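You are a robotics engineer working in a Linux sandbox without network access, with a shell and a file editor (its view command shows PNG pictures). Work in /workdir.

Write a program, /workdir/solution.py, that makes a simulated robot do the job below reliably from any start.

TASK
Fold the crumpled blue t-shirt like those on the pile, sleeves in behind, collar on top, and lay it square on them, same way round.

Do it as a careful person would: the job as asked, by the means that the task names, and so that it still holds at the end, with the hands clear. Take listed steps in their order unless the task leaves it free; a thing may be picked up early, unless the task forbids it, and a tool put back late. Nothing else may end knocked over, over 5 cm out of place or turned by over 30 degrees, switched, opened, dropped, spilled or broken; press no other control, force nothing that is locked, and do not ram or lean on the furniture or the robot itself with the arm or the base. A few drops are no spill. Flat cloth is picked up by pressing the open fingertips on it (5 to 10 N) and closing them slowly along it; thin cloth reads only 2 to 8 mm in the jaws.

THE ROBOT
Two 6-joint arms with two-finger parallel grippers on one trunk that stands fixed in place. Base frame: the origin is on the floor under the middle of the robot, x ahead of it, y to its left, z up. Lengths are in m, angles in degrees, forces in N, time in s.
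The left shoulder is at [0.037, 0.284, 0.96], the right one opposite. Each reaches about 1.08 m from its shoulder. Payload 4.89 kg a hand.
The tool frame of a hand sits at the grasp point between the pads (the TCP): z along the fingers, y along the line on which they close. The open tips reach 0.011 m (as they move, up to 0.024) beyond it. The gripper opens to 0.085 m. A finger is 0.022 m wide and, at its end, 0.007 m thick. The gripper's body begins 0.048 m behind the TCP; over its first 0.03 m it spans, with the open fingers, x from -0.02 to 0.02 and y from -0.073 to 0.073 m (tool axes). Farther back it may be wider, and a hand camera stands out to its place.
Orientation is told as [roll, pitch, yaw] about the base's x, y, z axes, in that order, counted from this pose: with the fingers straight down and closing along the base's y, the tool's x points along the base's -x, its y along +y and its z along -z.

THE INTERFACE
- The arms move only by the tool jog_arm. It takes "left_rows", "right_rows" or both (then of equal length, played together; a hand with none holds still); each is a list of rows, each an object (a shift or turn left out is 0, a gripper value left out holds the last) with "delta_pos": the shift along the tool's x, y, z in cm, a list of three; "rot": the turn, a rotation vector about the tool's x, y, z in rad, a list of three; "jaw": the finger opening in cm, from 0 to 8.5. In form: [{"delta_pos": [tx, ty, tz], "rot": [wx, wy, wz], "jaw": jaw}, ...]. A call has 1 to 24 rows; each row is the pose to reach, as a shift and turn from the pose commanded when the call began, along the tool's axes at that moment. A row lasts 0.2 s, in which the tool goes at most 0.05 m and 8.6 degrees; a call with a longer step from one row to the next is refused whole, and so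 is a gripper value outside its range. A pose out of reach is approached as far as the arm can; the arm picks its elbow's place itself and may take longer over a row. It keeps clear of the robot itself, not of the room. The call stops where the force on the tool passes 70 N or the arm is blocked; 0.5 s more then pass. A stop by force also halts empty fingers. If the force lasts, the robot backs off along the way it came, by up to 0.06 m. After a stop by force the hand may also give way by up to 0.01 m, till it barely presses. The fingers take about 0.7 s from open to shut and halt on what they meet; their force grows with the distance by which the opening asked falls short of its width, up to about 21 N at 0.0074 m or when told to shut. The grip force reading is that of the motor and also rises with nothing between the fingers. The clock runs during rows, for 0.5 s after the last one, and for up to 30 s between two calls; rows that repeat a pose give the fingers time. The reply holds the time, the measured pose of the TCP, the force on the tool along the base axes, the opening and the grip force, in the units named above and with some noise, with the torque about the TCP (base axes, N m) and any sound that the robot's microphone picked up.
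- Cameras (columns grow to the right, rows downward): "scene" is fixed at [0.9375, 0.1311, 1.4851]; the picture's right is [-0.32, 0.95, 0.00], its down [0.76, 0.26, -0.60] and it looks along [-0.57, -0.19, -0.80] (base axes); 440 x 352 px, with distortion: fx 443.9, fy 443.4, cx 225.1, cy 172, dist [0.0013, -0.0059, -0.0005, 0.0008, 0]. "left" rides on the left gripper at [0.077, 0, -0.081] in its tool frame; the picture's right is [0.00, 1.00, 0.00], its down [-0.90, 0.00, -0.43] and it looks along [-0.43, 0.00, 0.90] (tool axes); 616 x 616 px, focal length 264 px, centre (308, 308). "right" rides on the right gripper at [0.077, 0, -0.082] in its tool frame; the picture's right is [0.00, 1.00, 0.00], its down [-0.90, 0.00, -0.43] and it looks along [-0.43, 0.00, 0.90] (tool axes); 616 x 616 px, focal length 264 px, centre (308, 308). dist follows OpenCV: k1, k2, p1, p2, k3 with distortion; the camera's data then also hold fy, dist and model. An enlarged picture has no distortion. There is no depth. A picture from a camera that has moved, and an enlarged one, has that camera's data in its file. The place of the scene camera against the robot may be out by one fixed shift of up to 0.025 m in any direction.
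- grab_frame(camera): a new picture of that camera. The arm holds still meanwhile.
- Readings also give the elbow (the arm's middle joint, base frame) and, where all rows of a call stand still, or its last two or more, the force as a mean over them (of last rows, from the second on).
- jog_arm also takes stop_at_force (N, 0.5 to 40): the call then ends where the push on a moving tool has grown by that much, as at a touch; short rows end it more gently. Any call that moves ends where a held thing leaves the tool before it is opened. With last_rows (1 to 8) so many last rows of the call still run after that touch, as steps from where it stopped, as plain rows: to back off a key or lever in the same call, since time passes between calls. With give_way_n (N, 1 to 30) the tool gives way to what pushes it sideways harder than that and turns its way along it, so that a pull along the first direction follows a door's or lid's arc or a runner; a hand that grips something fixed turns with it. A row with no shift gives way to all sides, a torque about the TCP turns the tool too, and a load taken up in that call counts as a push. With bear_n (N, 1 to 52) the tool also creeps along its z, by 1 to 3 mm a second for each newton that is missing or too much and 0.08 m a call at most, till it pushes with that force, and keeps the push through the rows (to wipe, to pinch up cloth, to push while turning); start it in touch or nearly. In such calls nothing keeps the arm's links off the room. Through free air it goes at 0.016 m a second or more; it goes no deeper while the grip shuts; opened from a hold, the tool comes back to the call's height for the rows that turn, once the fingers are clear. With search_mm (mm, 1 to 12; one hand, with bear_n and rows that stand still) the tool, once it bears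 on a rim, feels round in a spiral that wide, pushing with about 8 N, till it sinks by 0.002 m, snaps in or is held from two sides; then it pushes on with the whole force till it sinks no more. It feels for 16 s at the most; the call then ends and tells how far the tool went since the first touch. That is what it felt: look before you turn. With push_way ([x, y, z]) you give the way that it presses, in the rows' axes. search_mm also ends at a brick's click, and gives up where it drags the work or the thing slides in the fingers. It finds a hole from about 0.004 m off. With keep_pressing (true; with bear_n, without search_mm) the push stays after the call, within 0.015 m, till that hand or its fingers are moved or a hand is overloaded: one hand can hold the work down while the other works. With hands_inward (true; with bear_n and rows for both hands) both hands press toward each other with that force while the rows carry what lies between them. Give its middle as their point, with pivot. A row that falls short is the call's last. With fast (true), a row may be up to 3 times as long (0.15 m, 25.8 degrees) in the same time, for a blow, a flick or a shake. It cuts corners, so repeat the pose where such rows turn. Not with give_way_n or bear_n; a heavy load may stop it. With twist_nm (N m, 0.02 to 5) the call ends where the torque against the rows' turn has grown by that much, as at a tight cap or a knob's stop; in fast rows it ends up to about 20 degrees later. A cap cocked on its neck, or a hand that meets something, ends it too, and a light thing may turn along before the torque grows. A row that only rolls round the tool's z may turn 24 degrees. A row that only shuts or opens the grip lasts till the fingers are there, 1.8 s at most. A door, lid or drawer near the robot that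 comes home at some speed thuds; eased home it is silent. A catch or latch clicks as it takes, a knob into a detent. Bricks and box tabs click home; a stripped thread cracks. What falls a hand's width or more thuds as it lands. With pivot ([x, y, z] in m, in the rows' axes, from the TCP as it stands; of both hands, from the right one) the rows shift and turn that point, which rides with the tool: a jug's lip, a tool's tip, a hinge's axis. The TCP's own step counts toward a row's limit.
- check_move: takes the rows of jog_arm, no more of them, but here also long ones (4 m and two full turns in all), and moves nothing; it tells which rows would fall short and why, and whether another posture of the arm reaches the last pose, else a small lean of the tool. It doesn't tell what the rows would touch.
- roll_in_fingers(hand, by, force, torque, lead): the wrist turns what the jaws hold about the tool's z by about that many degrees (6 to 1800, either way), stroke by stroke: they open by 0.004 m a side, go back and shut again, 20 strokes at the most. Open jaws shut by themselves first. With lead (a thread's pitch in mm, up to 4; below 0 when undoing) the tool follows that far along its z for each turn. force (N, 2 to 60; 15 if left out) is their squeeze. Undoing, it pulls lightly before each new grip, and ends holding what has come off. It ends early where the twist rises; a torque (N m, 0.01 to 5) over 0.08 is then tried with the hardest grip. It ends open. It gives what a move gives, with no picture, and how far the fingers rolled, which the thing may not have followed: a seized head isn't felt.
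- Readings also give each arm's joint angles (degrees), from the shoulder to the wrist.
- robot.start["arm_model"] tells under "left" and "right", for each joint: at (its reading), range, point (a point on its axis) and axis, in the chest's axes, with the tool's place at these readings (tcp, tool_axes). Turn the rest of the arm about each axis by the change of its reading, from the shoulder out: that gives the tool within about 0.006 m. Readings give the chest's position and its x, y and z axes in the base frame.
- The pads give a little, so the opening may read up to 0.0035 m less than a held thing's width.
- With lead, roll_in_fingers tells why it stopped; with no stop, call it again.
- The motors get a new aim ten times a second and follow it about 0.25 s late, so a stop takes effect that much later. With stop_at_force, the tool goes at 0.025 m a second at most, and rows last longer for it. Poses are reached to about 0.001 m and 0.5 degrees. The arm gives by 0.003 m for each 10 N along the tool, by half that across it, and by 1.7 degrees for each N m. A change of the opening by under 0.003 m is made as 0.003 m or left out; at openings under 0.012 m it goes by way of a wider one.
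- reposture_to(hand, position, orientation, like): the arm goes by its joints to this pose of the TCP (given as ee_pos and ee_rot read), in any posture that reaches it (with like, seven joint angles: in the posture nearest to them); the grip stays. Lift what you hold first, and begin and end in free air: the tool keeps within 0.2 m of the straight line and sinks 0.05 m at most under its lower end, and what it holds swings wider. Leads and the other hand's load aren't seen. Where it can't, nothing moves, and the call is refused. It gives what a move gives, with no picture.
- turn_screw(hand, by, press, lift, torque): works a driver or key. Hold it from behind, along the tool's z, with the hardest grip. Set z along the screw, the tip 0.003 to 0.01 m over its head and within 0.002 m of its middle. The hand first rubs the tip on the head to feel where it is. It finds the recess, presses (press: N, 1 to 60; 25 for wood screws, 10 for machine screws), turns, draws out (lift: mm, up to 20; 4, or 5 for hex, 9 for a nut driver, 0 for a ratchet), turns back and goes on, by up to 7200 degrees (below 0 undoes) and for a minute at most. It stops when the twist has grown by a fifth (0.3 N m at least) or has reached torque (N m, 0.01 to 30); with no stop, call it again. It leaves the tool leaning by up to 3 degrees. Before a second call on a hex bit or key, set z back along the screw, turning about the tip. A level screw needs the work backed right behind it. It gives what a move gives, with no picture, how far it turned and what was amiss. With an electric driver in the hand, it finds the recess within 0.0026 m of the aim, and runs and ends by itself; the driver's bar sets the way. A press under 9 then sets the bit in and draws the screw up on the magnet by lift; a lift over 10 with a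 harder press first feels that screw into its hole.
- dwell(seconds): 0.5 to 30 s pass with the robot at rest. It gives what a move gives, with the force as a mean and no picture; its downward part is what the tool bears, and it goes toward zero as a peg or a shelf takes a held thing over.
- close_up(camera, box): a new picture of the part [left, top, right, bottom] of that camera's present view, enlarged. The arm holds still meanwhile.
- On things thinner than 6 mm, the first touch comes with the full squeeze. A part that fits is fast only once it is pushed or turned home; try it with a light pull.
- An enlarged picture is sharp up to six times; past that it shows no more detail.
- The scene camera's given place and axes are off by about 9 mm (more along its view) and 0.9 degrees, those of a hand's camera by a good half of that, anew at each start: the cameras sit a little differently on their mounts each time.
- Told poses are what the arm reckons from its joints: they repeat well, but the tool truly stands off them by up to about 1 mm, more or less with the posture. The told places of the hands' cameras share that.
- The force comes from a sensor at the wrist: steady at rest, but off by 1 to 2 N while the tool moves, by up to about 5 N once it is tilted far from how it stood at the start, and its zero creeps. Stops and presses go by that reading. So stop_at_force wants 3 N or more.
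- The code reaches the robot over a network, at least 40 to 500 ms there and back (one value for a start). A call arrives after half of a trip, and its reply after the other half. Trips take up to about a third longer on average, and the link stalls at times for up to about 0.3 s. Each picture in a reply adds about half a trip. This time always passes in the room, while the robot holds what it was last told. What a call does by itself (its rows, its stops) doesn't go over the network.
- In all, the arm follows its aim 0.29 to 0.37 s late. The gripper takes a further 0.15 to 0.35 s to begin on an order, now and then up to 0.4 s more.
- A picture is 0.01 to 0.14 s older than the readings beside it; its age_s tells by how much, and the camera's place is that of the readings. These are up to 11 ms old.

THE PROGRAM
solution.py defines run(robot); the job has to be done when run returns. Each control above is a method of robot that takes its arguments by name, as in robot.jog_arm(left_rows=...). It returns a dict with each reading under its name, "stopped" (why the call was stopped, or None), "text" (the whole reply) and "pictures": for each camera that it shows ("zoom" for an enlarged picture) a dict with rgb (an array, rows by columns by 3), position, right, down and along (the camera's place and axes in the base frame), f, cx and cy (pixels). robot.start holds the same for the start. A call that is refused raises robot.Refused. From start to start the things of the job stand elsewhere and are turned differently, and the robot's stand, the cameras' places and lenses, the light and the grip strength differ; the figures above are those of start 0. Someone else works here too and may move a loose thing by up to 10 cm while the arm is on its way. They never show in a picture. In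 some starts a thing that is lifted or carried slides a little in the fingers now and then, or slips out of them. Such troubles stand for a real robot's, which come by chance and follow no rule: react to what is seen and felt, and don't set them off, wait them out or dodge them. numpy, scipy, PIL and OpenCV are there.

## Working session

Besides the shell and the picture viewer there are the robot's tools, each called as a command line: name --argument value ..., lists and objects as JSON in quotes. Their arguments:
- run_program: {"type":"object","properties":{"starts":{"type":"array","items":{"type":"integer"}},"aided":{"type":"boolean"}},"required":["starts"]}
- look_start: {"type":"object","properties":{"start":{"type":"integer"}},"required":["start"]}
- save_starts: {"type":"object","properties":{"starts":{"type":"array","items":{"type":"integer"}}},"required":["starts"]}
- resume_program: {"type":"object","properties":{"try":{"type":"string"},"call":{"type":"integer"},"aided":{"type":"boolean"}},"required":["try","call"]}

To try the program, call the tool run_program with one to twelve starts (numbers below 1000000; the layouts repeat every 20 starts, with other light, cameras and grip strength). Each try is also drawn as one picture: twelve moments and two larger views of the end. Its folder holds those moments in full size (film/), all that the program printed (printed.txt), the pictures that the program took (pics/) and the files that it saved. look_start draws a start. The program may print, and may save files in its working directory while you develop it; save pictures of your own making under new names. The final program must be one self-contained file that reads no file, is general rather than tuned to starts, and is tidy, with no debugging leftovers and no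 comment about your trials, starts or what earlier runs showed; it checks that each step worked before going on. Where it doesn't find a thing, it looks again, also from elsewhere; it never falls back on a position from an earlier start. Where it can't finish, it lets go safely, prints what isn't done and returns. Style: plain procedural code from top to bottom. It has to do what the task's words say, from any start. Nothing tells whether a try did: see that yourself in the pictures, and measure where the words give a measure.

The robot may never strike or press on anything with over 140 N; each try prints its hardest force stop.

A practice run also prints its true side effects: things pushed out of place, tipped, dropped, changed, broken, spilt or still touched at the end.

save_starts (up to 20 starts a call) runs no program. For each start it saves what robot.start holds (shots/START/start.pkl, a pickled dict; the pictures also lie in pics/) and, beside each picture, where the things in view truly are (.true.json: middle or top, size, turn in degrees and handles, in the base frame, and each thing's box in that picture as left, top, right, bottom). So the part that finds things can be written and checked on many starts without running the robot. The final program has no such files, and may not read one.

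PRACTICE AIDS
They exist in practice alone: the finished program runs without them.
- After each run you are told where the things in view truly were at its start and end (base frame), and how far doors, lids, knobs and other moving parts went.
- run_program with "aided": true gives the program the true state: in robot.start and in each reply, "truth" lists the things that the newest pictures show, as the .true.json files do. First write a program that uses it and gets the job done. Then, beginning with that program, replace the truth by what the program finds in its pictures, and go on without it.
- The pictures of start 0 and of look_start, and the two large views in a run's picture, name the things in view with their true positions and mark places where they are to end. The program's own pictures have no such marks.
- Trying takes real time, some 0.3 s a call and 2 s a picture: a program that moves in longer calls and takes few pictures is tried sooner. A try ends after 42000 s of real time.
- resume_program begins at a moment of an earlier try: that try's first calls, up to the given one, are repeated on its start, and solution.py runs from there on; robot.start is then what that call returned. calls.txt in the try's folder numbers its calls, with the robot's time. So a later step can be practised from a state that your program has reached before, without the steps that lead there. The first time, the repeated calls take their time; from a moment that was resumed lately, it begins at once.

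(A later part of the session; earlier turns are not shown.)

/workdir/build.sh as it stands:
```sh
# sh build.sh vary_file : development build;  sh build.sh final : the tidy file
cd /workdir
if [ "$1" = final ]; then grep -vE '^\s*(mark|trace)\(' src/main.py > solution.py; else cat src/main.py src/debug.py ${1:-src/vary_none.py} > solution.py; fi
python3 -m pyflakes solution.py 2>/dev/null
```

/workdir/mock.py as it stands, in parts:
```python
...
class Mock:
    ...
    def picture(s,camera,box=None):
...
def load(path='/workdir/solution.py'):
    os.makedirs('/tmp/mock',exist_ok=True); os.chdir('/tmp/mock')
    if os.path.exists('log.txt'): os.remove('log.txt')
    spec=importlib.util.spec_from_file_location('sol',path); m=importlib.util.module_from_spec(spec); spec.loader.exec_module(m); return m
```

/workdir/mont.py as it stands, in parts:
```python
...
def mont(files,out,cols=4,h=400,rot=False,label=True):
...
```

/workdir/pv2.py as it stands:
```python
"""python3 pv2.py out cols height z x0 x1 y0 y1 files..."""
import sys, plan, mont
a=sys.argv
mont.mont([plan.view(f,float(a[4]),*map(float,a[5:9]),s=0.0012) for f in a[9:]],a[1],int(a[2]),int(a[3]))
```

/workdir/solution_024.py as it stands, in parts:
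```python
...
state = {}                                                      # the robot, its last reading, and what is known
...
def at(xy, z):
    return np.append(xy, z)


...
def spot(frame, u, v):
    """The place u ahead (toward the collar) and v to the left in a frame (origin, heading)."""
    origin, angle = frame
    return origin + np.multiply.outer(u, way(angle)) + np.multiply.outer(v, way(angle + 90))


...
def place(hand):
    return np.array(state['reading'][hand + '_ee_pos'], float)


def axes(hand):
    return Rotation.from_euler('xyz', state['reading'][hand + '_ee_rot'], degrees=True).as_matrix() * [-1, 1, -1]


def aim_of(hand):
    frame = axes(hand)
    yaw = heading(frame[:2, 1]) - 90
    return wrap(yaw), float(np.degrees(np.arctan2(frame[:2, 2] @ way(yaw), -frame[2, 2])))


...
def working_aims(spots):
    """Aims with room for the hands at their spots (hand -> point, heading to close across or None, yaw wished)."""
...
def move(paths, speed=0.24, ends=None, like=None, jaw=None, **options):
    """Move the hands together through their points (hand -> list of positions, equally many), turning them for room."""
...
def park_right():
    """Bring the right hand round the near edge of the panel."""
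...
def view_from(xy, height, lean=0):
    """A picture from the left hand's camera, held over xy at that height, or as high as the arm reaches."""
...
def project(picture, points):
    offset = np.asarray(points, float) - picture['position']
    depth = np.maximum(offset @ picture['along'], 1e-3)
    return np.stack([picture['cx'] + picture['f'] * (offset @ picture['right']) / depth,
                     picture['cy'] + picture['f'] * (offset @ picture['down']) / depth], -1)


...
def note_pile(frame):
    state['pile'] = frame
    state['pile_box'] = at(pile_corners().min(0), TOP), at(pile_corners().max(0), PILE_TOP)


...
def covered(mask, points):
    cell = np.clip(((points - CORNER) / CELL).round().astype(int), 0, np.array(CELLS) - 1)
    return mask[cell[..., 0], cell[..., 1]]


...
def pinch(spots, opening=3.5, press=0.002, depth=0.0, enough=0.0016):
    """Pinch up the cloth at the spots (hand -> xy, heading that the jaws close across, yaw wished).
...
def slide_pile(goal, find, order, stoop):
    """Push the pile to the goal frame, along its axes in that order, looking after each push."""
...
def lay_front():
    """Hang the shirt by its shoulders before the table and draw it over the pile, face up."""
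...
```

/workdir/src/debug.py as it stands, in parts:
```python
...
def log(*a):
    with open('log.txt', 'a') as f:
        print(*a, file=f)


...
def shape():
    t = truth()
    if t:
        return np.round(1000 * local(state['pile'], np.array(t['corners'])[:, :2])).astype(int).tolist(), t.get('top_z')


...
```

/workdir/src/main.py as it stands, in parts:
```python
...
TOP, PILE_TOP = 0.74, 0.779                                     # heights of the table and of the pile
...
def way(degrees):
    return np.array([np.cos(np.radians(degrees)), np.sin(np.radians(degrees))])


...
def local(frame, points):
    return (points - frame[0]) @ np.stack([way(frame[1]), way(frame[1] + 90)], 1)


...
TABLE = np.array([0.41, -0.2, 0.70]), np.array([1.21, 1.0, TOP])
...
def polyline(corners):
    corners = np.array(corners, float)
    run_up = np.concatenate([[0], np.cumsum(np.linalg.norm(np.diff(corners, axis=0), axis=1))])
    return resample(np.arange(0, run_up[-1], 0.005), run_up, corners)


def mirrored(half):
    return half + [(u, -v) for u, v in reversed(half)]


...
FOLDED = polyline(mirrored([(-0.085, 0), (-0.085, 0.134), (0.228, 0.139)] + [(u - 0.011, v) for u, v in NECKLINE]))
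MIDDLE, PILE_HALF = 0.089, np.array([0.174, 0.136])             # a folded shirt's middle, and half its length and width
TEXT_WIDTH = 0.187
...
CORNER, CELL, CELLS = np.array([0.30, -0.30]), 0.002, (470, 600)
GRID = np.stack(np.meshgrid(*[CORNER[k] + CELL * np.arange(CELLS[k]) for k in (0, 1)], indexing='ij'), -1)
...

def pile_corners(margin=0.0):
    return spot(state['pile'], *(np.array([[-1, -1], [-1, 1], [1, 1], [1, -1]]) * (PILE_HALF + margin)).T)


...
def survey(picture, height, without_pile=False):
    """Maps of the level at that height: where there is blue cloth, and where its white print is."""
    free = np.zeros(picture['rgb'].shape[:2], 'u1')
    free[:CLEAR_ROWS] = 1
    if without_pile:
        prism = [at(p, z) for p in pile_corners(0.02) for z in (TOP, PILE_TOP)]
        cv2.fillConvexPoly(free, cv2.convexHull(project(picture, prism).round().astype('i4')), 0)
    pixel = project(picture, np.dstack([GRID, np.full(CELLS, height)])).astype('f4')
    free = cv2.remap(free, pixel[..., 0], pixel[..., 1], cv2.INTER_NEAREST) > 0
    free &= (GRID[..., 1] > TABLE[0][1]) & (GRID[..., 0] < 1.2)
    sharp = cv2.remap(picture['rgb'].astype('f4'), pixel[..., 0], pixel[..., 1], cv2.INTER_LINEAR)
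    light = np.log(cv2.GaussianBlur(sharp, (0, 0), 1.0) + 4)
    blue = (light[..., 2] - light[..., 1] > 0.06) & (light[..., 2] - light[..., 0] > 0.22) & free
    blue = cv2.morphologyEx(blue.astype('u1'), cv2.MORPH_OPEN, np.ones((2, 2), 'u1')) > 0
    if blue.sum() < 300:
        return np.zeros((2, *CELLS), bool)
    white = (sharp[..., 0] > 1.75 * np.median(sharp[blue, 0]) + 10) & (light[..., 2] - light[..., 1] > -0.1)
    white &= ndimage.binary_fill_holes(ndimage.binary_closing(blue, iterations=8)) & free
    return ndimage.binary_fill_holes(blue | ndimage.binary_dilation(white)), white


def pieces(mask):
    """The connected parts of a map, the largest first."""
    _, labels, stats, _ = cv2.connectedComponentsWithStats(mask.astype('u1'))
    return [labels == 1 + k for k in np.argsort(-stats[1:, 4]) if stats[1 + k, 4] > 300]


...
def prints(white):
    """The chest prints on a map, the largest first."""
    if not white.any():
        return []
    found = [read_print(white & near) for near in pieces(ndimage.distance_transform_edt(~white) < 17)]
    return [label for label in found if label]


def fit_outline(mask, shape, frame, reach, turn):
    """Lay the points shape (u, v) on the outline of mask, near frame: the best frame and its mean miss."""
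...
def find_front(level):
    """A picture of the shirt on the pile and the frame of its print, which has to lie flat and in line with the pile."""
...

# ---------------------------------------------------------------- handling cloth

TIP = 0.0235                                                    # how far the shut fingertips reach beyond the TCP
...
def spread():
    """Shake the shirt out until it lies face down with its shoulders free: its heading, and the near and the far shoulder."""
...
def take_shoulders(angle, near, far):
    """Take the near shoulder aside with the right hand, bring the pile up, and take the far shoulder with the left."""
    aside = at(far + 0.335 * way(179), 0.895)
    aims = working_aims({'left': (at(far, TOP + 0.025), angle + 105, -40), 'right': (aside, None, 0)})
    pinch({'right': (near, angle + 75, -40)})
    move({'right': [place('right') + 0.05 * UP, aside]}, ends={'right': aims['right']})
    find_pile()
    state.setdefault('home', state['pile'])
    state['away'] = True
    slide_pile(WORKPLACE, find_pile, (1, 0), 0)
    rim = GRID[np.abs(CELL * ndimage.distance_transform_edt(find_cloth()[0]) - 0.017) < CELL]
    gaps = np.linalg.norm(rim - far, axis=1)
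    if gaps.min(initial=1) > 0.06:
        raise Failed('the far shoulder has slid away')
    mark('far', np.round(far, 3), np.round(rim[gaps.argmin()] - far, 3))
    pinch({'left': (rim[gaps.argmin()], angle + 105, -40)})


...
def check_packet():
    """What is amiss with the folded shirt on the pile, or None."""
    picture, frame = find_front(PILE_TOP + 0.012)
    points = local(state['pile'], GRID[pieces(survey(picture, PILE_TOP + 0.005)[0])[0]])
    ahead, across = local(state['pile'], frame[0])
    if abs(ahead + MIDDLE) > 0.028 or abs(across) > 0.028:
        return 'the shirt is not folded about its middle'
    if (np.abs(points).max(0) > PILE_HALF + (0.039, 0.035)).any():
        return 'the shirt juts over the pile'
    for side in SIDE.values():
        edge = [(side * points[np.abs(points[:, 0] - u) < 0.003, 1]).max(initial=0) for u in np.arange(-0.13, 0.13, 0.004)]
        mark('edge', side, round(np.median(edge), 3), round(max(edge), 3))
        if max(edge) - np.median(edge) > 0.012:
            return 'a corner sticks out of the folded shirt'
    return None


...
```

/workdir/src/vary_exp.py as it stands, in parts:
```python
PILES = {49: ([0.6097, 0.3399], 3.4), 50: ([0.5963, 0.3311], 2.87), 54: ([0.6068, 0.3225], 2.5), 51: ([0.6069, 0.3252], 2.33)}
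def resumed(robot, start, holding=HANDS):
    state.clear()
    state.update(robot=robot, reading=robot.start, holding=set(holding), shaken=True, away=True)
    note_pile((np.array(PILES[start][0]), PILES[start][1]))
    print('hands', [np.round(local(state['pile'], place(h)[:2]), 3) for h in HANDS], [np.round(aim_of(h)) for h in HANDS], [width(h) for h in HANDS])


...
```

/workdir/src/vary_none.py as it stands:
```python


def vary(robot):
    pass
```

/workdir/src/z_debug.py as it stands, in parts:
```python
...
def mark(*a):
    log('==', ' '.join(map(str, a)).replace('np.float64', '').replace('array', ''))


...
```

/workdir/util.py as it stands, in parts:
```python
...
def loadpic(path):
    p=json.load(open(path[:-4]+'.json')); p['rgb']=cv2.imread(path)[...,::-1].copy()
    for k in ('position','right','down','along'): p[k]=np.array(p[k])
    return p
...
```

```bash
cd /workdir && grep -h '^== far' runs/01[79]_*/log.txt | sort | cut -c1-60; cat t1.py; cat fl.sh
```

```text
== far [ 0.906 -0.002] [-0.01 -0.  ]
== far [ 0.909 -0.012] [-0.001 -0.002]
== far [ 0.929 -0.015] [-0.005 -0.007]
== far [ 0.932 -0.004] [-0.02  -0.006]
== far [0.883 0.02 ] [-0.011 -0.012]
== far [0.908 0.054] [-0.004 -0.006]
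== far [0.913 0.051] [-0.017 -0.023]
== far [0.915 0.073] [-0.017 -0.009]
== far [0.921 0.048] [-0.011 -0.012]
== far [0.921 0.049] [-0.007 -0.007]
== far [0.931 0.03 ] [-0.013 -0.022]
== far [0.936 0.049] [-0.01  -0.011]
== far [0.94  0.079] [-0.004 -0.005]
== far [0.944 0.031] [-0.004 -0.003]
== far [0.948 0.078] [-0.008 -0.014]
== far [0.949 0.065] [-0.005 -0.005]
== far [0.949 0.086] [-0.005 -0.012]
== far [0.95  0.054] [-0.016 -0.   ]
== far [0.951 0.037] [-0.005 -0.005]
== far [0.952 0.034] [-0.002 -0.002]
== far [0.974 0.003] [-0.008 -0.001]
import mock, numpy as np, sys, inspect
W=(230,230,240)
def dry(case,home,verbose,slip=None):
    m=mock.load(); open('log.txt','a').close()
    def poly(fr,pts): return m.spot(fr,*np.array(pts,float).T)
    def label(fr,z): return [(poly(fr,[(-.01,-.093),(-.01,.093),(.01,.093),(.01,-.093)]),z,W),(poly(fr,[(.025,-.012),(.025,.012),(.123,.025),(.123,-.025)]),z,W)]
    top=[(0,.24),(-.01,.285),(.13,.35),(.215,.205)]+m.NECKLINE
    def scene(s):
        stack=inspect.stack(); names=[f.function for f in stack]
        p=m.state.get('pile',home); pf=(m.spot(p,-0.089,0),p[1]); base=[(m.spot(pf,*m.FOLDED.T),0.779,mock.BLUE)]; out=base+label(pf,0.779)
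        def tri(tip,d):
            tip=np.array(tip); d=m.way(d); e=np.array([-d[1],d[0]]); return [([tip,tip+0.2*d+0.1*e,tip+0.2*d-0.1*e],0.745,mock.BLUE)]
        if 'find_stack' in names or 'find_pile' in names: return out
        if 'take_diagonal' in names: s.hung=True; return tri((0.52,0.06),25)+out
        if 'take_shoulders' in names or 'spread' in names and getattr(s,'hung',0):
            s.hung=False
            return [(poly((np.array([0.68,-0.03]),48.),[(-.2,0.05),(-.2,.24)]+m.mirrored(top)[:-3]+[(0.1,-0.27)]),0.745,mock.BLUE)]+out
        if 'find_front' in names:
            if 'take_cross' in names:
                s.k=0
                fr=(m.spot(p,-0.04,0.02*(case%3-1)),p[1]+3); sh=m.mirrored([(-.15,0),(-.15,.22)]+top)
            else:
                s.k=getattr(s,'k',0)+1
                fr=(m.spot(p,-0.09,[0,(-0.045,-0.075)[case//6%2],0.012,0][s.k]),p[1]+1); sh=m.mirrored([(-.085,0),(-.085,.22)]+top)
                if 'check_packet' in names: sh=m.FOLDED
            return base+[(poly(fr,sh),0.745,mock.BLUE)]+label(fr,0.785)
        return (tri((0.53,0.03),0) if 'tail' in m.state else tri((0.69,0.06),270))+out
    r=mock.Mock(case,scene,verbose=verbose); r.slip=slip
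    m.run(r); print('case',case,slip,'think %.0f t %.0f'%(r.think,r.t)); 
    L=open('log.txt').read()
    print(''.join(l for l in open('log.txt') if not l.startswith('#') and 'picture' not in l and (verbose or 'Traceback' in L or 'tight' in l or 'FAILED' in l)),end='')
if __name__=='__main__':
    piles=[(np.array([0.7,0.515]),-3.),(np.array([0.69,0.6]),14.),(np.array([0.69,0.55]),3.)]
    for k,c in enumerate(sys.argv[2:]):
        c,*slip=c.split(':'); c=int(c)
        dry(c,piles[c%3],k<int(sys.argv[1]),slip or None)
awk '{ if ($0 ~ /BAD/ && $0 ~ /arms.: .0\.0(09|1)/ && $0 !~ /,.*:.*,.*:/) next; if ($0 ~ /tight 0.009/) next; print }' | cut -c1-220
```

```bash
cd /workdir && nproc && cat > t45.py <<'EOF'
import mock,numpy as np,sys,io,contextlib,re
dx,dy,z=map(float,sys.argv[1:4])
m=mock.load('/workdir/solution_024.py')
res=[]
for far,angle in (((0.906,-0.01),47),((0.93,-0.015),47),((0.883,0.02),50),((0.91,0.07),52),((0.94,0.045),50),((0.95,0.085),54),((0.974,0.003),48),((0.985,0.04),51)):
    r=mock.Mock(3,lambda s:[],verbose=False)
    m.state.clear(); m.state.update(robot=r,reading=r.start,holding=set(),shaken=False,away=False); m.note_pile((np.array([0.69,0.55]),3.))
    far=np.array(far); o=far-m.spot((np.zeros(2),angle),0.207,-0.177); fr=(o,angle)
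    near=m.spot(fr,0.2,0.19); cp=m.spot(fr,0.278,-0.074)
    buf=io.StringIO(); info=''
    with contextlib.redirect_stdout(io.StringIO()): m.park_right(); m.view_from((0.68,0.24),1.28,11)
    with contextlib.redirect_stdout(buf):
        try:
            aside=m.at([far[0]-dx,far[1]+dy if len(sys.argv)<5 else dy],z)
            aims=m.working_aims({'left': (m.at(far, m.TOP + 0.025), angle + 105, -40), 'right': (aside, None, 0)})
            m.pinch({'right': (near, angle + 75, -40)}); a0=m.aim_of('right')
            m.move({'right': [m.place('right') + 0.05 * m.UP, aside]}, ends={'right': aims['right']})
            tip=aside+m.TIP*m.axes('right')[:,2]
            find=lambda: m.view_from(m.state['pile'][0],1.22)
            find(); m.slide_pile(m.WORKPLACE,find,(1,0),0); m.view_from((0.68,0.24),1.28,11)
            m.pinch({'left': (far-0.004, angle + 105, -40)})
            info='e%3d L%s R%s->%s'%(1000*(np.linalg.norm(tip-m.at(cp,m.TOP))-0.275),np.round(m.aim_of('left')),np.round(a0),np.round(m.aim_of('right')))
            m.lay_front()
        except m.Failed as e: print('FAILED',e)
    print(sys.argv[1:],far,info,' '.join(re.findall(r'BAD.*|FAILED.*',buf.getvalue())))
EOF
for a in "0.335 0.006 0.895" "0.275 0.03 0.885" "0.28 0.04 0.865" "0.28 0.075 0.865 abs"; do python3 -W ignore t45.py $a > /tmp/o_$(echo $a|tr -d ' ') & done; wait; cat /tmp/o_0*
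```

```text
2
['0.275', '0.03', '0.885'] [ 0.906 -0.01 ] e  9 L[-30.  20.] R[-50.  10.]->[-20.  80.] 
['0.275', '0.03', '0.885'] [ 0.93  -0.015] e  7 L[-40.  30.] R[-50.  20.]->[-10.  80.] 
['0.275', '0.03', '0.885'] [0.883 0.02 ] e  0 L[-30.  10.] R[-50.   0.]->[ 0. 70.] 
['0.275', '0.03', '0.885'] [0.91 0.07] e -5 L[-30.  10.] R[-40.  10.]->[10. 70.] 
['0.275', '0.03', '0.885'] [0.94  0.045] e  0 L[-50.  30.] R[-30.  20.]->[ 0. 70.] 
['0.275', '0.03', '0.885'] [0.95  0.085] e -9 L[-30.  20.] R[-20.  20.]->[10. 70.] 
['0.275', '0.03', '0.885'] [0.974 0.003] e  5 L[-40.  40.] R[-30.  30.]->[-10.  80.] BAD {'arms': (0.007, 8)} BAD {'arms': (0.005, 3)} BAD {'arms': (0.005, 0)} BAD {'arms': (0.005, 0)} BAD {'arms': (0.006, 0)}
['0.275', '0.03', '0.885'] [0.985 0.04 ] e -1 L[-40.  30.] R[-20.  30.]->[ 0. 80.] 
['0.28', '0.04', '0.865'] [ 0.906 -0.01 ] e -3 L[-30.  20.] R[-50.  10.]->[ 0. 70.] 
['0.28', '0.04', '0.865'] [ 0.93  -0.015] e -3 L[-40.  30.] R[-50.  20.]->[ 0. 70.] 
['0.28', '0.04', '0.865'] [0.883 0.02 ] e -9 L[-30.  10.] R[-50.   0.]->[ 0. 70.] 
['0.28', '0.04', '0.865'] [0.91 0.07] e-14 L[-20.  10.] R[-40.  10.]->[20. 70.] 
['0.28', '0.04', '0.865'] [0.94  0.045] e-10 L[-30.  20.] R[-30.  20.]->[10. 70.] 
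['0.28', '0.04', '0.865'] [0.95  0.085] e-17 L[-20.  20.] R[-20.  20.]->[10. 70.] 
['0.28', '0.04', '0.865'] [0.974 0.003] e -5 L[-50.  40.] R[-30.  30.]->[ 0. 70.] 
['0.28', '0.04', '0.865'] [0.985 0.04 ] e  2 L[-70.  40.] R[-20.  30.]->[-70.  30.] 
['0.28', '0.075', '0.865', 'abs'] [ 0.906 -0.01 ] e-13 L[-30.  20.] R[-50.  10.]->[10. 70.] 
['0.28', '0.075', '0.865', 'abs'] [ 0.93  -0.015] e-14 L[-50.  30.] R[-50.  20.]->[10. 70.] 
['0.28', '0.075', '0.865', 'abs'] [0.883 0.02 ] e-14 L[-30.  10.] R[-50.   0.]->[10. 70.] 
['0.28', '0.075', '0.865', 'abs'] [0.91 0.07] e -1 L[-20.  10.] R[-40.  10.]->[10. 70.] 
['0.28', '0.075', '0.865', 'abs'] [0.94  0.045] e -6 L[-30.  20.] R[-30.  20.]->[ 0. 70.] 
['0.28', '0.075', '0.865', 'abs'] [0.95  0.085] e  2 L[-20.  20.] R[-20.  20.]->[ 0. 70.] 
['0.28', '0.075', '0.865', 'abs'] [0.974 0.003] e  0 L[-70.  40.] R[-30.  30.]->[-70.  30.] BAD {'arms': (0.01, 7)} BAD {'right panel': (0.012, 2)}
['0.28', '0.075', '0.865', 'abs'] [0.985 0.04 ] e -9 L[-50.  40.] R[-20.  30.]->[ 0. 70.] 
['0.335', '0.006', '0.895'] [ 0.906 -0.01 ] e 69 L[-30.  20.] R[-50.  10.]->[-10.  80.] 
['0.335', '0.006', '0.895'] [ 0.93  -0.015] e 69 L[-40.  20.] R[-50.  20.]->[-10.  80.] 
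['0.335', '0.006', '0.895'] [0.883 0.02 ] e 63 L[-30.  10.] R[-50.   0.]->[-10.  80.] 
['0.335', '0.006', '0.895'] [0.91 0.07] e 56 L[-20.  10.] R[-40.  10.]->[10. 70.] 
['0.335', '0.006', '0.895'] [0.94  0.045] e 61 L[-30.  20.] R[-30.  20.]->[ 0. 80.] 
['0.335', '0.006', '0.895'] [0.95  0.085] e 52 L[-20.  20.] R[-20.  20.]->[10. 70.] 
['0.335', '0.006', '0.895'] [0.974 0.003] e 65 L[-30.  30.] R[-30.  30.]->[ 0. 80.] 
['0.335', '0.006', '0.895'] [0.985 0.04 ] e 59 L[-40.  30.] R[-20.  30.]->[ 0. 80.] 
```

```bash
cd /workdir && python3 - <<'EOF'
s=open('src/main.py').read()
s=s.replace("""    aside = at(far + 0.335 * way(179), 0.895)
""","""    aside = np.array([min(far[0] - 0.28, 0.67), 0.07, 0.87])     # clear of the pile, and near enough to leave the far one flat
""")
open('src/main.py','w').write(s)
s=open('t45.py').read()
s=s.replace("aside=m.at([far[0]-dx,far[1]+dy if len(sys.argv)<5 else dy],z)","aside=m.at([min(far[0]-dx,0.67),dy],z)")
open('t45.py','w').write(s)
EOF
python3 -W ignore t45.py 0.28 0.07 0.87
cat > t46.py <<'EOF'
import mock,util,glob,numpy as np
m=mock.load('/workdir/solution_024.py')
for s in (49,50,55):
    fs=sorted(glob.glob(f'/workdir/keep/024_start{s}/pics/*left.png'))
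    cloth,white=m.survey(util.loadpic(fs[1]),m.PILE_TOP)
    f=[m.fit_outline(cloth,m.FOLDED,l['frame'],0.015,4) for l in m.prints(white)][0][0]; print(s,m.spot(f,m.MIDDLE,0),f[1])
EOF
python3 -W ignore t46.py
```

```text
['0.28', '0.07', '0.87'] [ 0.906 -0.01 ] e-10 L[-30.  20.] R[-50.  10.]->[10. 70.] 
['0.28', '0.07', '0.87'] [ 0.93  -0.015] e-11 L[-50.  30.] R[-50.  20.]->[10. 70.] 
['0.28', '0.07', '0.87'] [0.883 0.02 ] e-10 L[-30.  10.] R[-50.   0.]->[10. 70.] 
['0.28', '0.07', '0.87'] [0.91 0.07] e  2 L[-20.  10.] R[-40.  10.]->[10. 70.] 
['0.28', '0.07', '0.87'] [0.94  0.045] e -2 L[-30.  20.] R[-30.  20.]->[ 0. 70.] 
['0.28', '0.07', '0.87'] [0.95  0.085] e  6 L[-20.  20.] R[-20.  20.]->[ 0. 70.] 
['0.28', '0.07', '0.87'] [0.974 0.003] e 10 L[-50.  40.] R[-30.  30.]->[10. 70.] 
['0.28', '0.07', '0.87'] [0.985 0.04 ] e 23 L[-30.  30.] R[-20.  30.]->[10. 70.] 
49 [0.69234096 0.57125566] 4.833333333333333
50 [0.68362481 0.53605028] -0.9333333333333337
55 [0.68906709 0.54978261] 6.7333333333333325
```

```bash
cd /workdir && cat > src/e2.py <<'EOF'


def _run(robot):
    PILES[49] = ([0.6923, 0.5713], 4.83)
    resumed(robot, 49, ())
    take_shoulders(*spread())
    lay_front()
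    find_front(PILE_TOP + 0.004)
EOF
cat src/exp_base2.py src/e2.py > src/vary_exp.py; sh build.sh src/vary_exp.py
```

```text
(no output)
```

resume_program --try "024_start49" --call 26 --aided true

```text
start 49: the program ran to its end; ended at 163 s after 37 calls; force stops 0; side effects: clean tees was pushed out of place; picture: runs/027_start49/film.png
truly, at the start (base frame, m): blue work t-shirt middle [0.759, -0.069, 0.779], its own corners (two of the hem, then the upper outer ends) [[0.64, -0.013, 0.742], [0.715, -0.046, 0.742], [0.74, -0.135, 0.741], [0.692, 0.059, 0.741]], the middle of its top edge [0.879, -0.091, 0.742], 14% lying open; folded work t-shirt middle [0.689, 0.56, 0.769], turned -86.0 degrees; folded work t-shirt middle [0.682, 0.558, 0.749], turned -89.0 degrees
truly, at the end (base frame, m): blue work t-shirt middle [0.565, 0.335, 0.727], its own corners (two of the hem, then the upper outer ends) [[0.386, 0.509, 0.505], [0.393, 0.122, 0.52], [0.689, 0.157, 0.741], [0.678, 0.493, 0.741]], the middle of its top edge [0.822, 0.332, 0.742], 56% lying open
hands [array([ 0.222, -0.658]), array([-0.517, -0.642])] [array([-20.,  40.]), array([50., 10.])] [0.0851, 0.0848]
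```

```bash
cd /workdir; d=$(ls -d runs/0* | tail -1); grep '^==\|!!' $d/log.txt | grep -v picture; python3 pv2.py v/a.jpg 4 430 0.76 0.38 1.05 -0.2 0.6 $(ls $d/pics/*left.png | tail -7)
```

```text
== shoulder [0.673 0.   ] 50.1 0.0026 0
== pinch right [0.656 0.275] ((-30.0), (20.0)) z 0.0003
== grip ('right', 0.002, 34.8, 5.3)
== held ('right', 0.002, 34.9)
== pile [(([0.692, 0.572]), (4.6), (0.0035))]
== push 1 -0.237 -1.9 [275.   0.] 0.028
== pile [(([0.711, 0.347]), (4.6), (0.0039))]
== push 0 -0.1 -2.3 [365.   0.] 0.028
== pile [(([0.61, 0.34]), (3.1), (0.0033))]
== far [0.943 0.046] [-0.001  0.   ]
== pinch left [0.942 0.046] ((-30.0), (20.0)) z 0.0020
== grip ('left', 0.0053, 6.8, 5.4)
== grip ('left', 0.0036, 34.7, 3.6)
== held ('left', 0.0036, 35.1)
== span 0.408 l3:0.193 r2:0.175
== front [-0.025  0.03 ] -3.1 0.182 0.123
== shape ([[135, -248], [183, 207], [-212, 202], [-229, -206]], 0.787)
```

View /workdir/v/a.jpg

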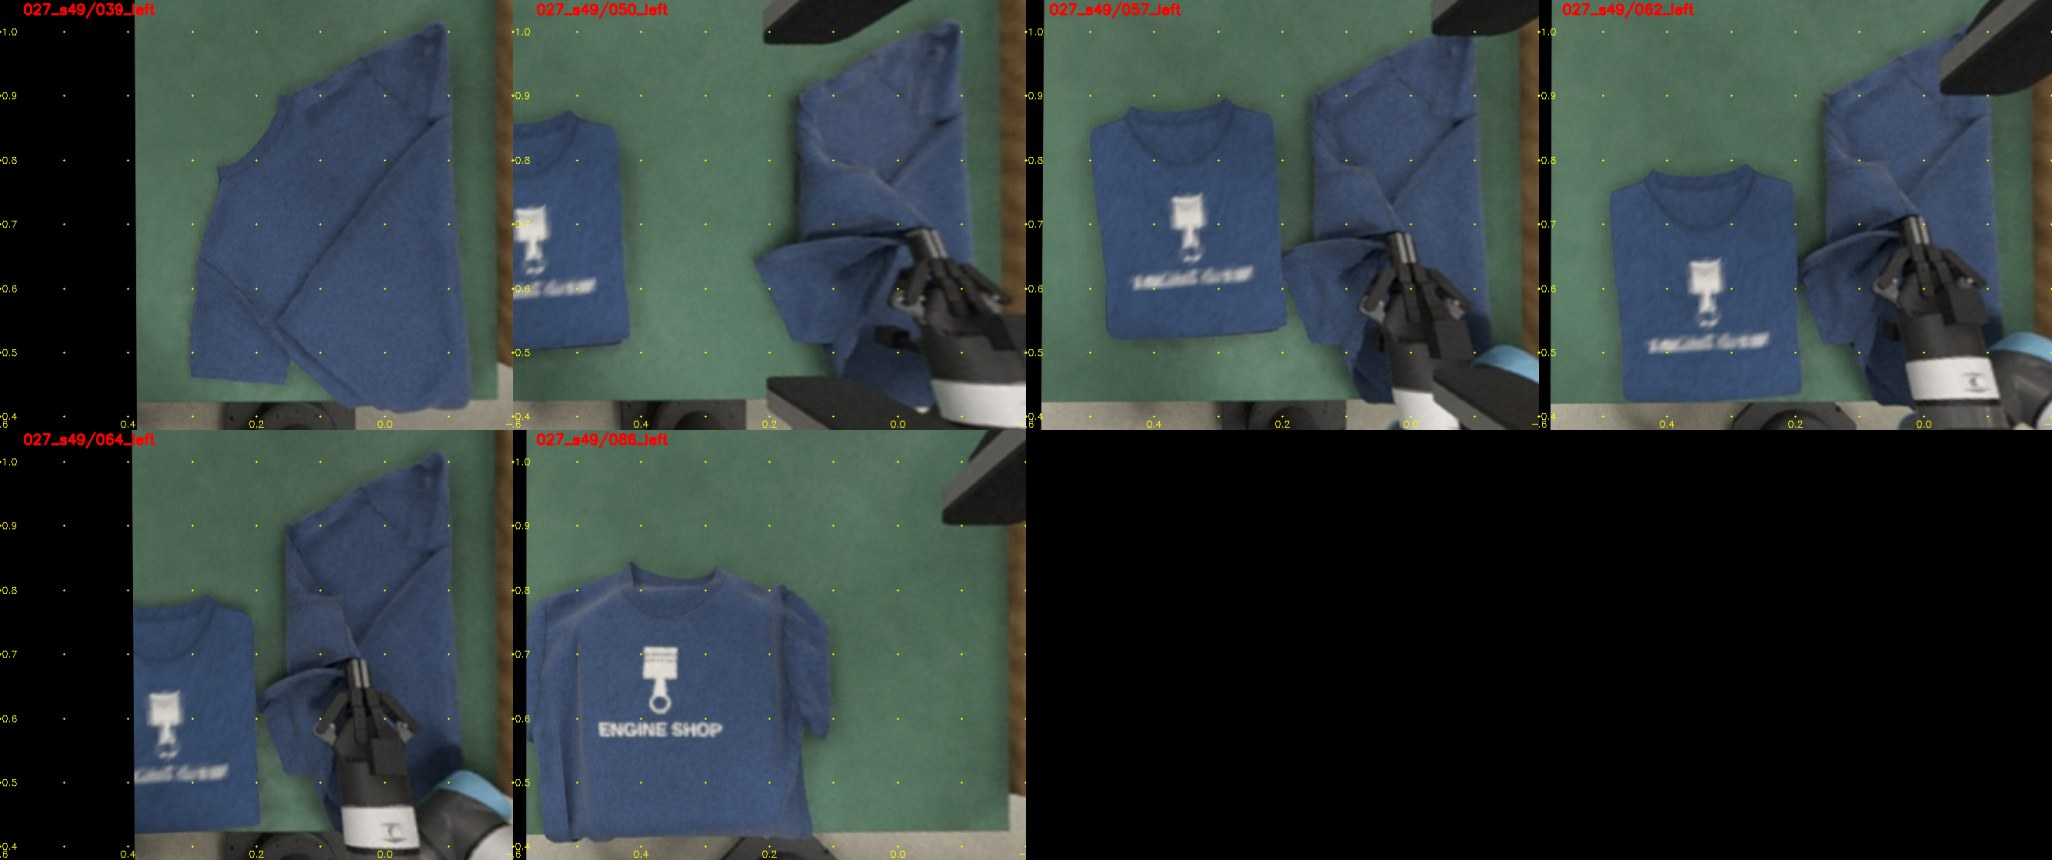

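```bash
cd /workdir && cat > t47.py <<'EOF'
import mock,util,glob,numpy as np,sys,cv2,mont
from scipy import ndimage
m=mock.load('/workdir/solution_024.py')
out=[];acc=[]
for s in range(48,60):
    fs=sorted(glob.glob(f'/workdir/keep/024_start{s}/pics/*left.png'))
    cloth,white=m.survey(util.loadpic(fs[-9]),m.PILE_TOP)
    f=[m.fit_outline(cloth,m.FOLDED,l['frame'],0.015,4) for l in m.prints(white)][0][0]; m.note_pile((m.spot(f,m.MIDDLE,0),f[1]))
    pic=util.loadpic(fs[-4]); z=m.PILE_TOP+0.012
    cloth,white=m.survey(pic,z); frame=m.prints(white)[0]['frame']
    g=np.stack(np.meshgrid(np.arange(0.3,-0.11,-0.002),np.arange(0.17,-0.17,-0.002),indexing='ij'),-1)
    xy=m.spot(frame,g[...,0],g[...,1])
    px=m.project(pic,np.dstack([xy,np.full(xy.shape[:2],z)])).astype('f4')
    im=cv2.remap(pic['rgb'].astype('f4'),px[...,0],px[...,1],cv2.INTER_LINEAR).mean(2)
    L=np.log(cv2.GaussianBlur(im,(0,0),1.0)+4)
    d=ndimage.median_filter(L,15)-L
    inner=m.covered(ndimage.binary_erosion(cloth,iterations=8)&~ndimage.binary_dilation(white,iterations=6),xy)
    print(s,[int(((d>t)&inner).sum()) for t in (0.04,0.06,0.08,0.1,0.14,0.2)],'noise %.3f'%np.median(np.abs(d[inner])))
    o=cv2.cvtColor(np.clip(160-900*d*inner,0,255).astype('u1'),cv2.COLOR_GRAY2BGR); o=cv2.resize(o,None,fx=2,fy=2)
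    cv2.putText(o,str(s),(10,25),0,0.9,(0,0,255),2); out.append(o)
mont.mont(out,'/workdir/v/a.jpg',6,410)
EOF
python3 -W ignore t47.py
```

```text
48 [434, 163, 72, 47, 24, 5] noise 0.011
49 [1925, 921, 511, 331, 148, 48] noise 0.018
50 [1280, 651, 440, 308, 143, 39] noise 0.013
51 [855, 297, 100, 48, 28, 13] noise 0.012
52 [759, 258, 91, 39, 13, 0] noise 0.011
53 [742, 217, 82, 36, 25, 15] noise 0.013
54 [1060, 600, 394, 271, 121, 45] noise 0.012
55 [909, 320, 133, 56, 8, 0] noise 0.013
56 [611, 231, 103, 61, 31, 7] noise 0.011
57 [797, 228, 88, 44, 16, 8] noise 0.013
58 [814, 221, 69, 20, 0, 0] noise 0.014
59 [735, 200, 102, 81, 56, 20] noise 0.012
```

View /workdir/v/a.jpg

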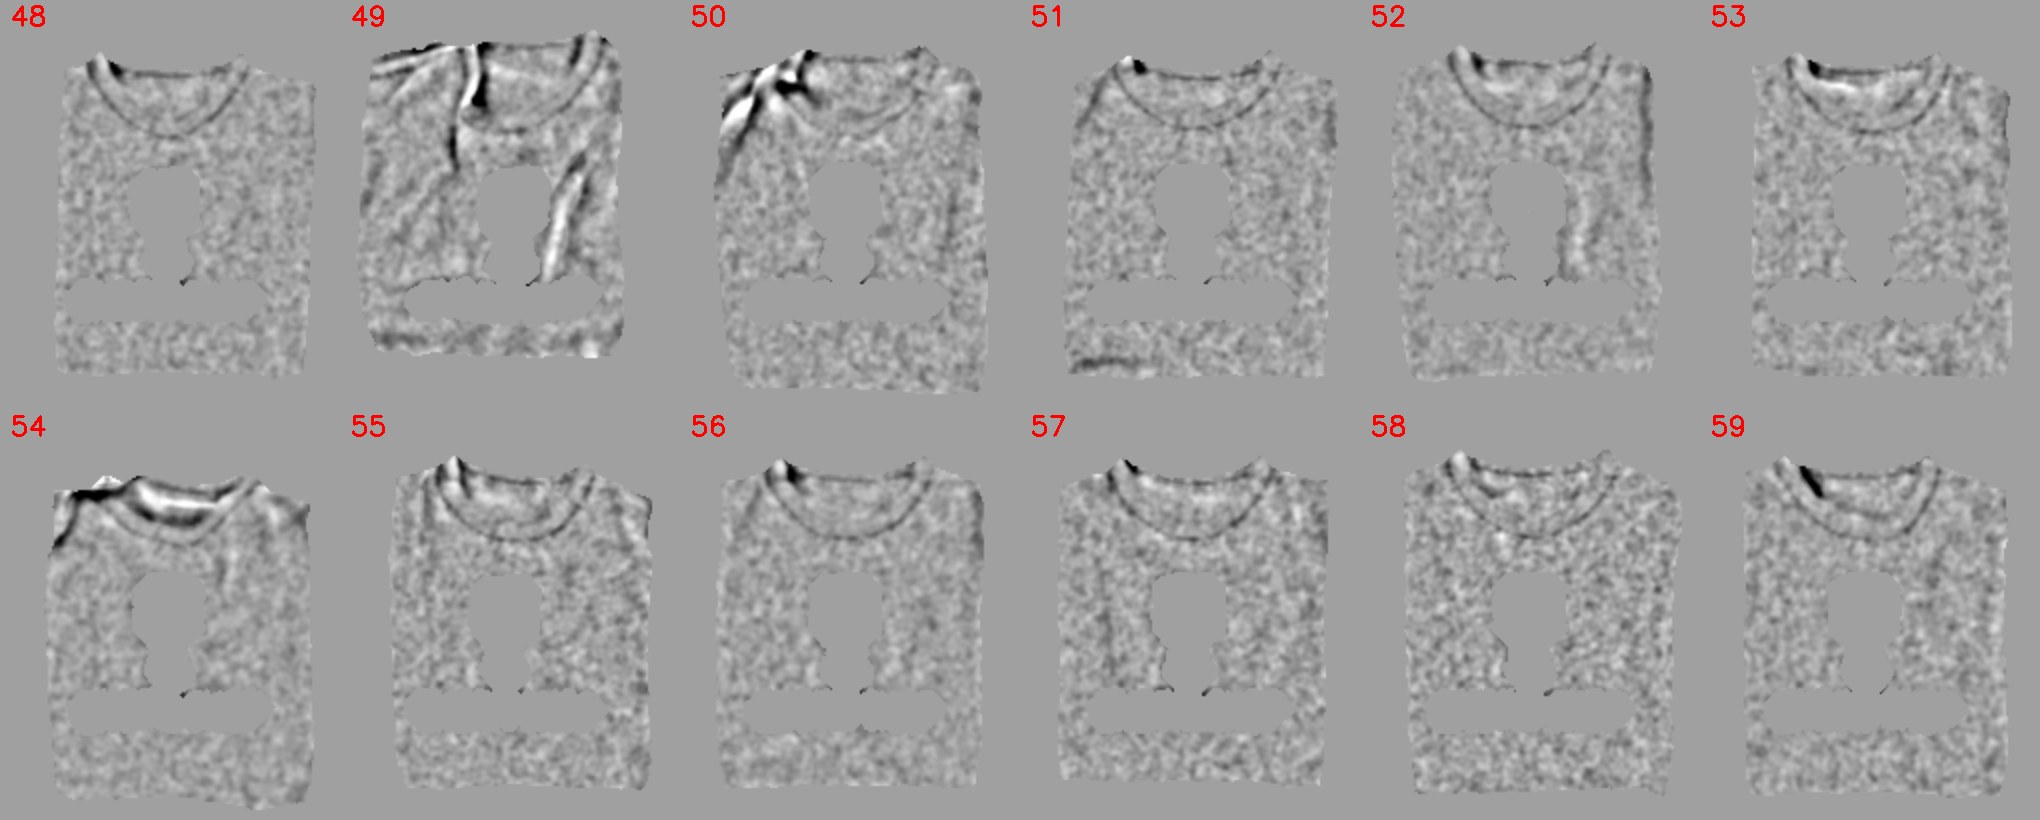

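```bash
cd /workdir && python3 - <<'EOF'
s=open('src/main.py').read()
s=s.replace("""    aside = np.array([min(far[0] - 0.28, 0.67), 0.07, 0.87])     # clear of the pile, and near enough to leave the far one flat
""","""    # Aside is clear of the pile, yet so near to the far shoulder that this is not rolled over.
    aside = np.array([min(far[0] - 0.278, 0.672), 0.06, 0.877])
""")
s=s.replace("""MIDDLE, PILE_HALF = 0.089""","""COLLAR_SEAM = polyline(mirrored([(0.225, 0.071), (0.193, 0.05), (0.176, 0.03), (0.169, 0.01)]))
MIDDLE, PILE_HALF = 0.089""")
s=s.replace('''def pile_corners(margin=0.0):''','''def mapped(picture, image, height):
    """The image, which has the picture's pixels, as a map of the level at that height."""
    pixel = project(picture, np.dstack([GRID, np.full(CELLS, height)])).astype('f4')
    return cv2.remap(image.astype('f4'), pixel[..., 0], pixel[..., 1], cv2.INTER_LINEAR)


def pile_corners(margin=0.0):''')
s=s.replace('''    pixel = project(picture, np.dstack([GRID, np.full(CELLS, height)])).astype('f4')
    free = cv2.remap(free, pixel[..., 0], pixel[..., 1], cv2.INTER_NEAREST) > 0
    free &= (GRID[..., 1] > TABLE[0][1]) & (GRID[..., 0] < 1.2)
    sharp = cv2.remap(picture['rgb'].astype('f4'), pixel[..., 0], pixel[..., 1], cv2.INTER_LINEAR)
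''','''    free = (mapped(picture, free, height) > 0.5) & (GRID[..., 1] > TABLE[0][1]) & (GRID[..., 0] < 1.2)
    sharp = mapped(picture, picture['rgb'], height)
''')
s=s.replace('''def pieces(mask):''','''def dark_lines(picture, height):
    """A map of how much darker each place is than its surroundings, which shows seams and creases."""
    grey = cv2.GaussianBlur(mapped(picture, picture['rgb'].mean(2), height), (0, 0), 1.0)
    return np.log((cv2.medianBlur(grey.round().astype('u1'), 15) + 4.0) / (grey + 4))


def pieces(mask):''')
s=s.replace('''# ---------------------------------------------------------------- handling cloth
''','''def find_collar(lines, frame):
    """The middle of the neck opening, by its seam on a map of dark lines, above the print in that frame."""
    offsets = np.stack(np.meshgrid(np.arange(-0.02, 0.02, CELL), np.arange(-0.06, 0.06, CELL)), -1).reshape(-1, 2)
    depths = [np.minimum(covered(lines, spot(frame, *(COLLAR_SEAM + offset).T)), 0.06).mean() for offset in offsets]
    mark('collar', offsets[np.argmax(depths)].round(3), round(max(depths), 3), round(np.max(depths * (np.linalg.norm(offsets - offsets[np.argmax(depths)], axis=1) > 0.02)), 3))
    return spot(frame, *(offsets[np.argmax(depths)] + (0.22, 0)))


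# ---------------------------------------------------------------- handling cloth
''')
s=s.replace('''    points = local(state['pile'], GRID[pieces(survey(picture, PILE_TOP + 0.005)[0])[0]])
    ahead, across = local(state['pile'], frame[0])
    if abs(ahead + MIDDLE) > 0.028 or abs(across) > 0.028:
        return 'the shirt is not folded about its middle'
''','''    cloth, white = survey(picture, PILE_TOP + 0.005)
    points, lines = local(state['pile'], GRID[pieces(cloth)[0]]), dark_lines(picture, PILE_TOP + 0.005)
    plain = ndimage.binary_erosion(pieces(cloth)[0], iterations=8) & ~ndimage.binary_dilation(white, iterations=6)
    ahead, across = local(state['pile'], frame[0])
    mark('creases', (lines[plain] > 0.1).sum(), local(state['pile'], find_collar(lines, frame)).round(3), points.min(0).round(3), points.max(0).round(3))
    if abs(ahead + MIDDLE) > 0.028 or abs(across) > 0.028 or abs(local(state['pile'], find_collar(lines, frame))[1]) > 0.028:
        return 'the shirt is not folded about its middle'
    if (lines[plain] > 0.1).sum() > 200:
        return 'the folded shirt is creased'
''')
open('src/main.py','w').write(s)
EOF
sh build.sh; cat > t48.py <<'EOF'
import mock,util,glob,numpy as np,sys
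m=mock.load()
for d in sorted(glob.glob(f'/workdir/keep/{sys.argv[1]}_start*')):
    fs=sorted(glob.glob(d+'/pics/*left.png')); out=[]
    m.mark=lambda *a: out.append(' '.join(map(str,a))) if a[0] in ('creases','collar','edge') else None
    m.shape=lambda:None
    cloth,white=m.survey(util.loadpic(fs[-9]),m.PILE_TOP)
    f=[m.fit_outline(cloth,m.FOLDED,l['frame'],0.015,4) for l in m.prints(white)][0][0]; m.note_pile((m.spot(f,m.MIDDLE,0),f[1]))
    m.view_from=lambda *a: util.loadpic(fs[-4])
    r=m.check_packet(); print(d[-2:],' | '.join(dict.fromkeys(out)),'=>',r)
EOF
python3 -W ignore t48.py 024
```

```text
48 collar [-0.004  0.004] 0.036 0.024 | creases 47 [0.129 0.013] [-0.181 -0.154] [0.178 0.138] | edge 1 0.137 0.138 | edge -1 0.151 0.154 => None
49 collar [ 0.018 -0.02 ] 0.024 0.022 | creases 339 [ 0.138 -0.029] [-0.175 -0.138] [0.187 0.168] => the shirt is not folded about its middle
50 collar [ 0.01  -0.014] 0.027 0.017 | creases 322 [ 0.142 -0.009] [-0.199 -0.146] [0.184 0.162] => the folded shirt is creased
51 collar [0.01 0.01] 0.027 0.025 | creases 47 [0.144 0.018] [-0.183 -0.158] [0.184 0.144] | edge 1 0.142 0.144 | edge -1 0.155 0.158 => None
52 collar [0.004 0.004] 0.028 0.016 | creases 39 [0.132 0.005] [-0.188 -0.143] [0.185 0.159] | edge 1 0.155 0.159 | edge -1 0.139 0.143 => None
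53 collar [0.008 0.014] 0.024 0.021 | creases 39 [0.142 0.023] [-0.183 -0.147] [0.184 0.148] | edge 1 0.146 0.148 | edge -1 0.145 0.147 => None
54 collar [0.018 0.   ] 0.025 0.025 | creases 268 [0.155 0.003] [-0.199 -0.158] [0.171 0.147] => the folded shirt is creased
55 collar [ 0.002 -0.01 ] 0.026 0.024 | creases 61 [0.134 0.   ] [-0.185 -0.148] [0.186 0.15 ] | edge 1 0.147 0.15 | edge -1 0.144 0.148 => None
56 collar [ 0.008 -0.01 ] 0.032 0.024 | creases 64 [ 0.143 -0.012] [-0.18  -0.152] [0.187 0.151] | edge 1 0.149 0.151 | edge -1 0.15 0.152 => None
57 collar [ 0.002 -0.002] 0.024 0.02 | creases 44 [0.135 0.003] [-0.18 -0.15] [0.185 0.156] | edge 1 0.155 0.156 | edge -1 0.145 0.15 => None
58 collar [ 0.014 -0.016] 0.03 0.02 | creases 21 [ 0.148 -0.013] [-0.188 -0.166] [0.193 0.15 ] | edge 1 0.145 0.148 | edge -1 0.157 0.166 => None
59 collar [0.012 0.022] 0.023 0.023 | creases 83 [0.147 0.012] [-0.192 -0.163] [0.191 0.139] | edge 1 0.137 0.139 | edge -1 0.158 0.162 => None
```

```bash
cd /workdir && cat > t49.py <<'EOF'
import mock,util,glob,numpy as np,sys,cv2
from scipy import ndimage
m=mock.load()
D=[]
for s in (48,51,52,53,55,56,57,58,59):
    fs=sorted(glob.glob(f'/workdir/keep/024_start{s}/pics/*left.png'))
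    pic=util.loadpic(fs[-4]); frame=m.prints(m.survey(pic,m.PILE_TOP+0.012)[1])[0]['frame']
    L=m.dark_lines(pic,m.PILE_TOP+0.005)
    g=np.stack(np.meshgrid(np.arange(0.3,0.1,-0.001),np.arange(0.13,-0.13,-0.001),indexing='ij'),-1)
    c=(m.spot(frame,g[...,0],g[...,1])-m.CORNER)/m.CELL
    D.append(np.clip(ndimage.map_coordinates(L,[c[...,0],c[...,1]],order=1),-0.06,0.06))
ref=D[0]; A=[]
for d in D:
    best=max(((np.roll(d,(i,j),(0,1))[70:150,50:210]*ref[70:150,50:210]).sum(),i,j) for i in range(-12,13) for j in range(-25,26))
    print(best); A.append(np.roll(d,best[1:],(0,1)))
a=np.mean(A,0); o=cv2.resize(cv2.cvtColor(np.clip(160-2500*a,0,255).astype('u1'),cv2.COLOR_GRAY2BGR),None,fx=4,fy=4)
for u,v in m.COLLAR_SEAM: cv2.circle(o,(int(4000*(0.13-v)),int(4000*(0.3-u))),2,(0,0,255),-1)
cv2.imwrite('/workdir/v/a.jpg',o)
for v in range(-70,71,10): print(v,round(0.3-0.001*(70+ndimage.gaussian_filter(a,1)[70:150,130-v].argmax()),3),end='; ')
EOF
python3 -W ignore t49.py
```

```text
(np.float64(6.344942039154114), 0, 0)
(np.float64(2.9006987893407006), 0, -8)
(np.float64(4.203870237214152), 8, -1)
(np.float64(3.4649842712675536), 2, -3)
(np.float64(3.465104446612509), 3, -6)
(np.float64(3.191759818883022), 3, -1)
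(np.float64(3.549526504124284), 5, -2)
(np.float64(2.224075536084822), 10, -1)
(np.float64(2.0747527980764167), 6, 5)
-70 0.224; -60 0.203; -50 0.188; -40 0.181; -30 0.202; -20 0.171; -10 0.228; 0 0.168; 10 0.229; 20 0.23; 30 0.23; 40 0.178; 50 0.185; 60 0.23; 70 0.205; 
```

View /workdir/v/a.jpg

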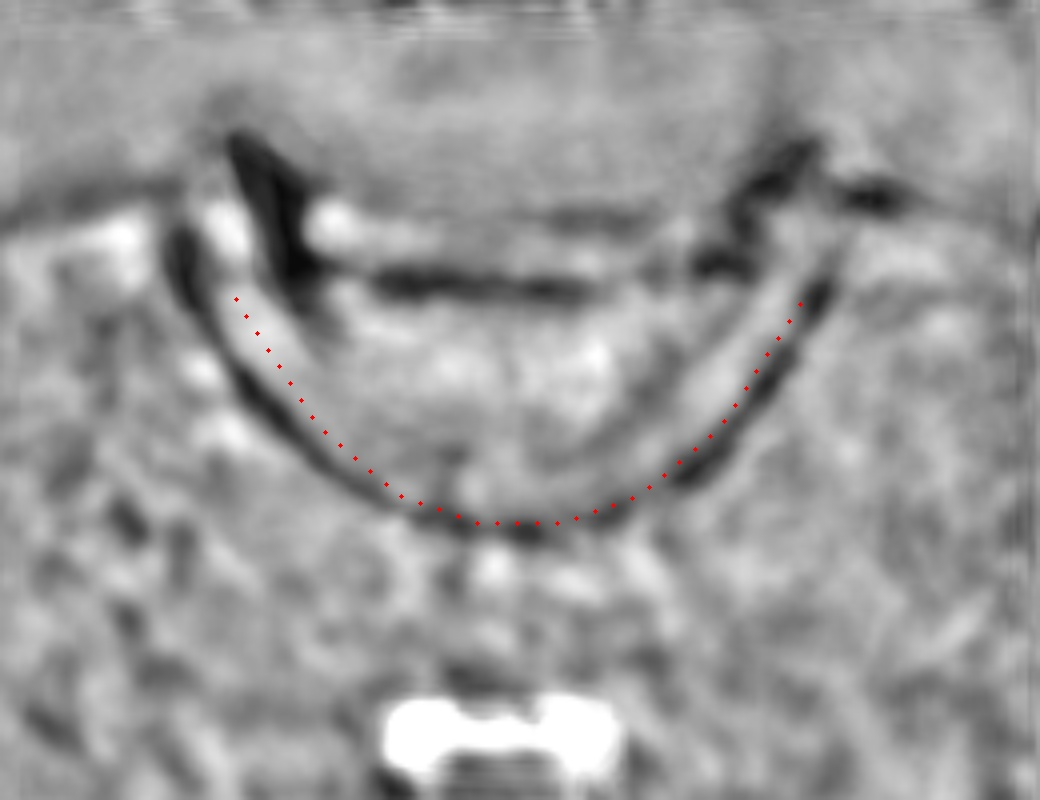

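```bash
cd /workdir && sed -i 's/^COLLAR_SEAM = .*/COLLAR_SEAM = polyline(mirrored([(0.229, 0.078), (0.206, 0.065), (0.186, 0.047), (0.174, 0.023), (0.171, 0.008)]))/' src/main.py && sh build.sh && python3 -W ignore t48.py 024
```

```text
(no output)
```

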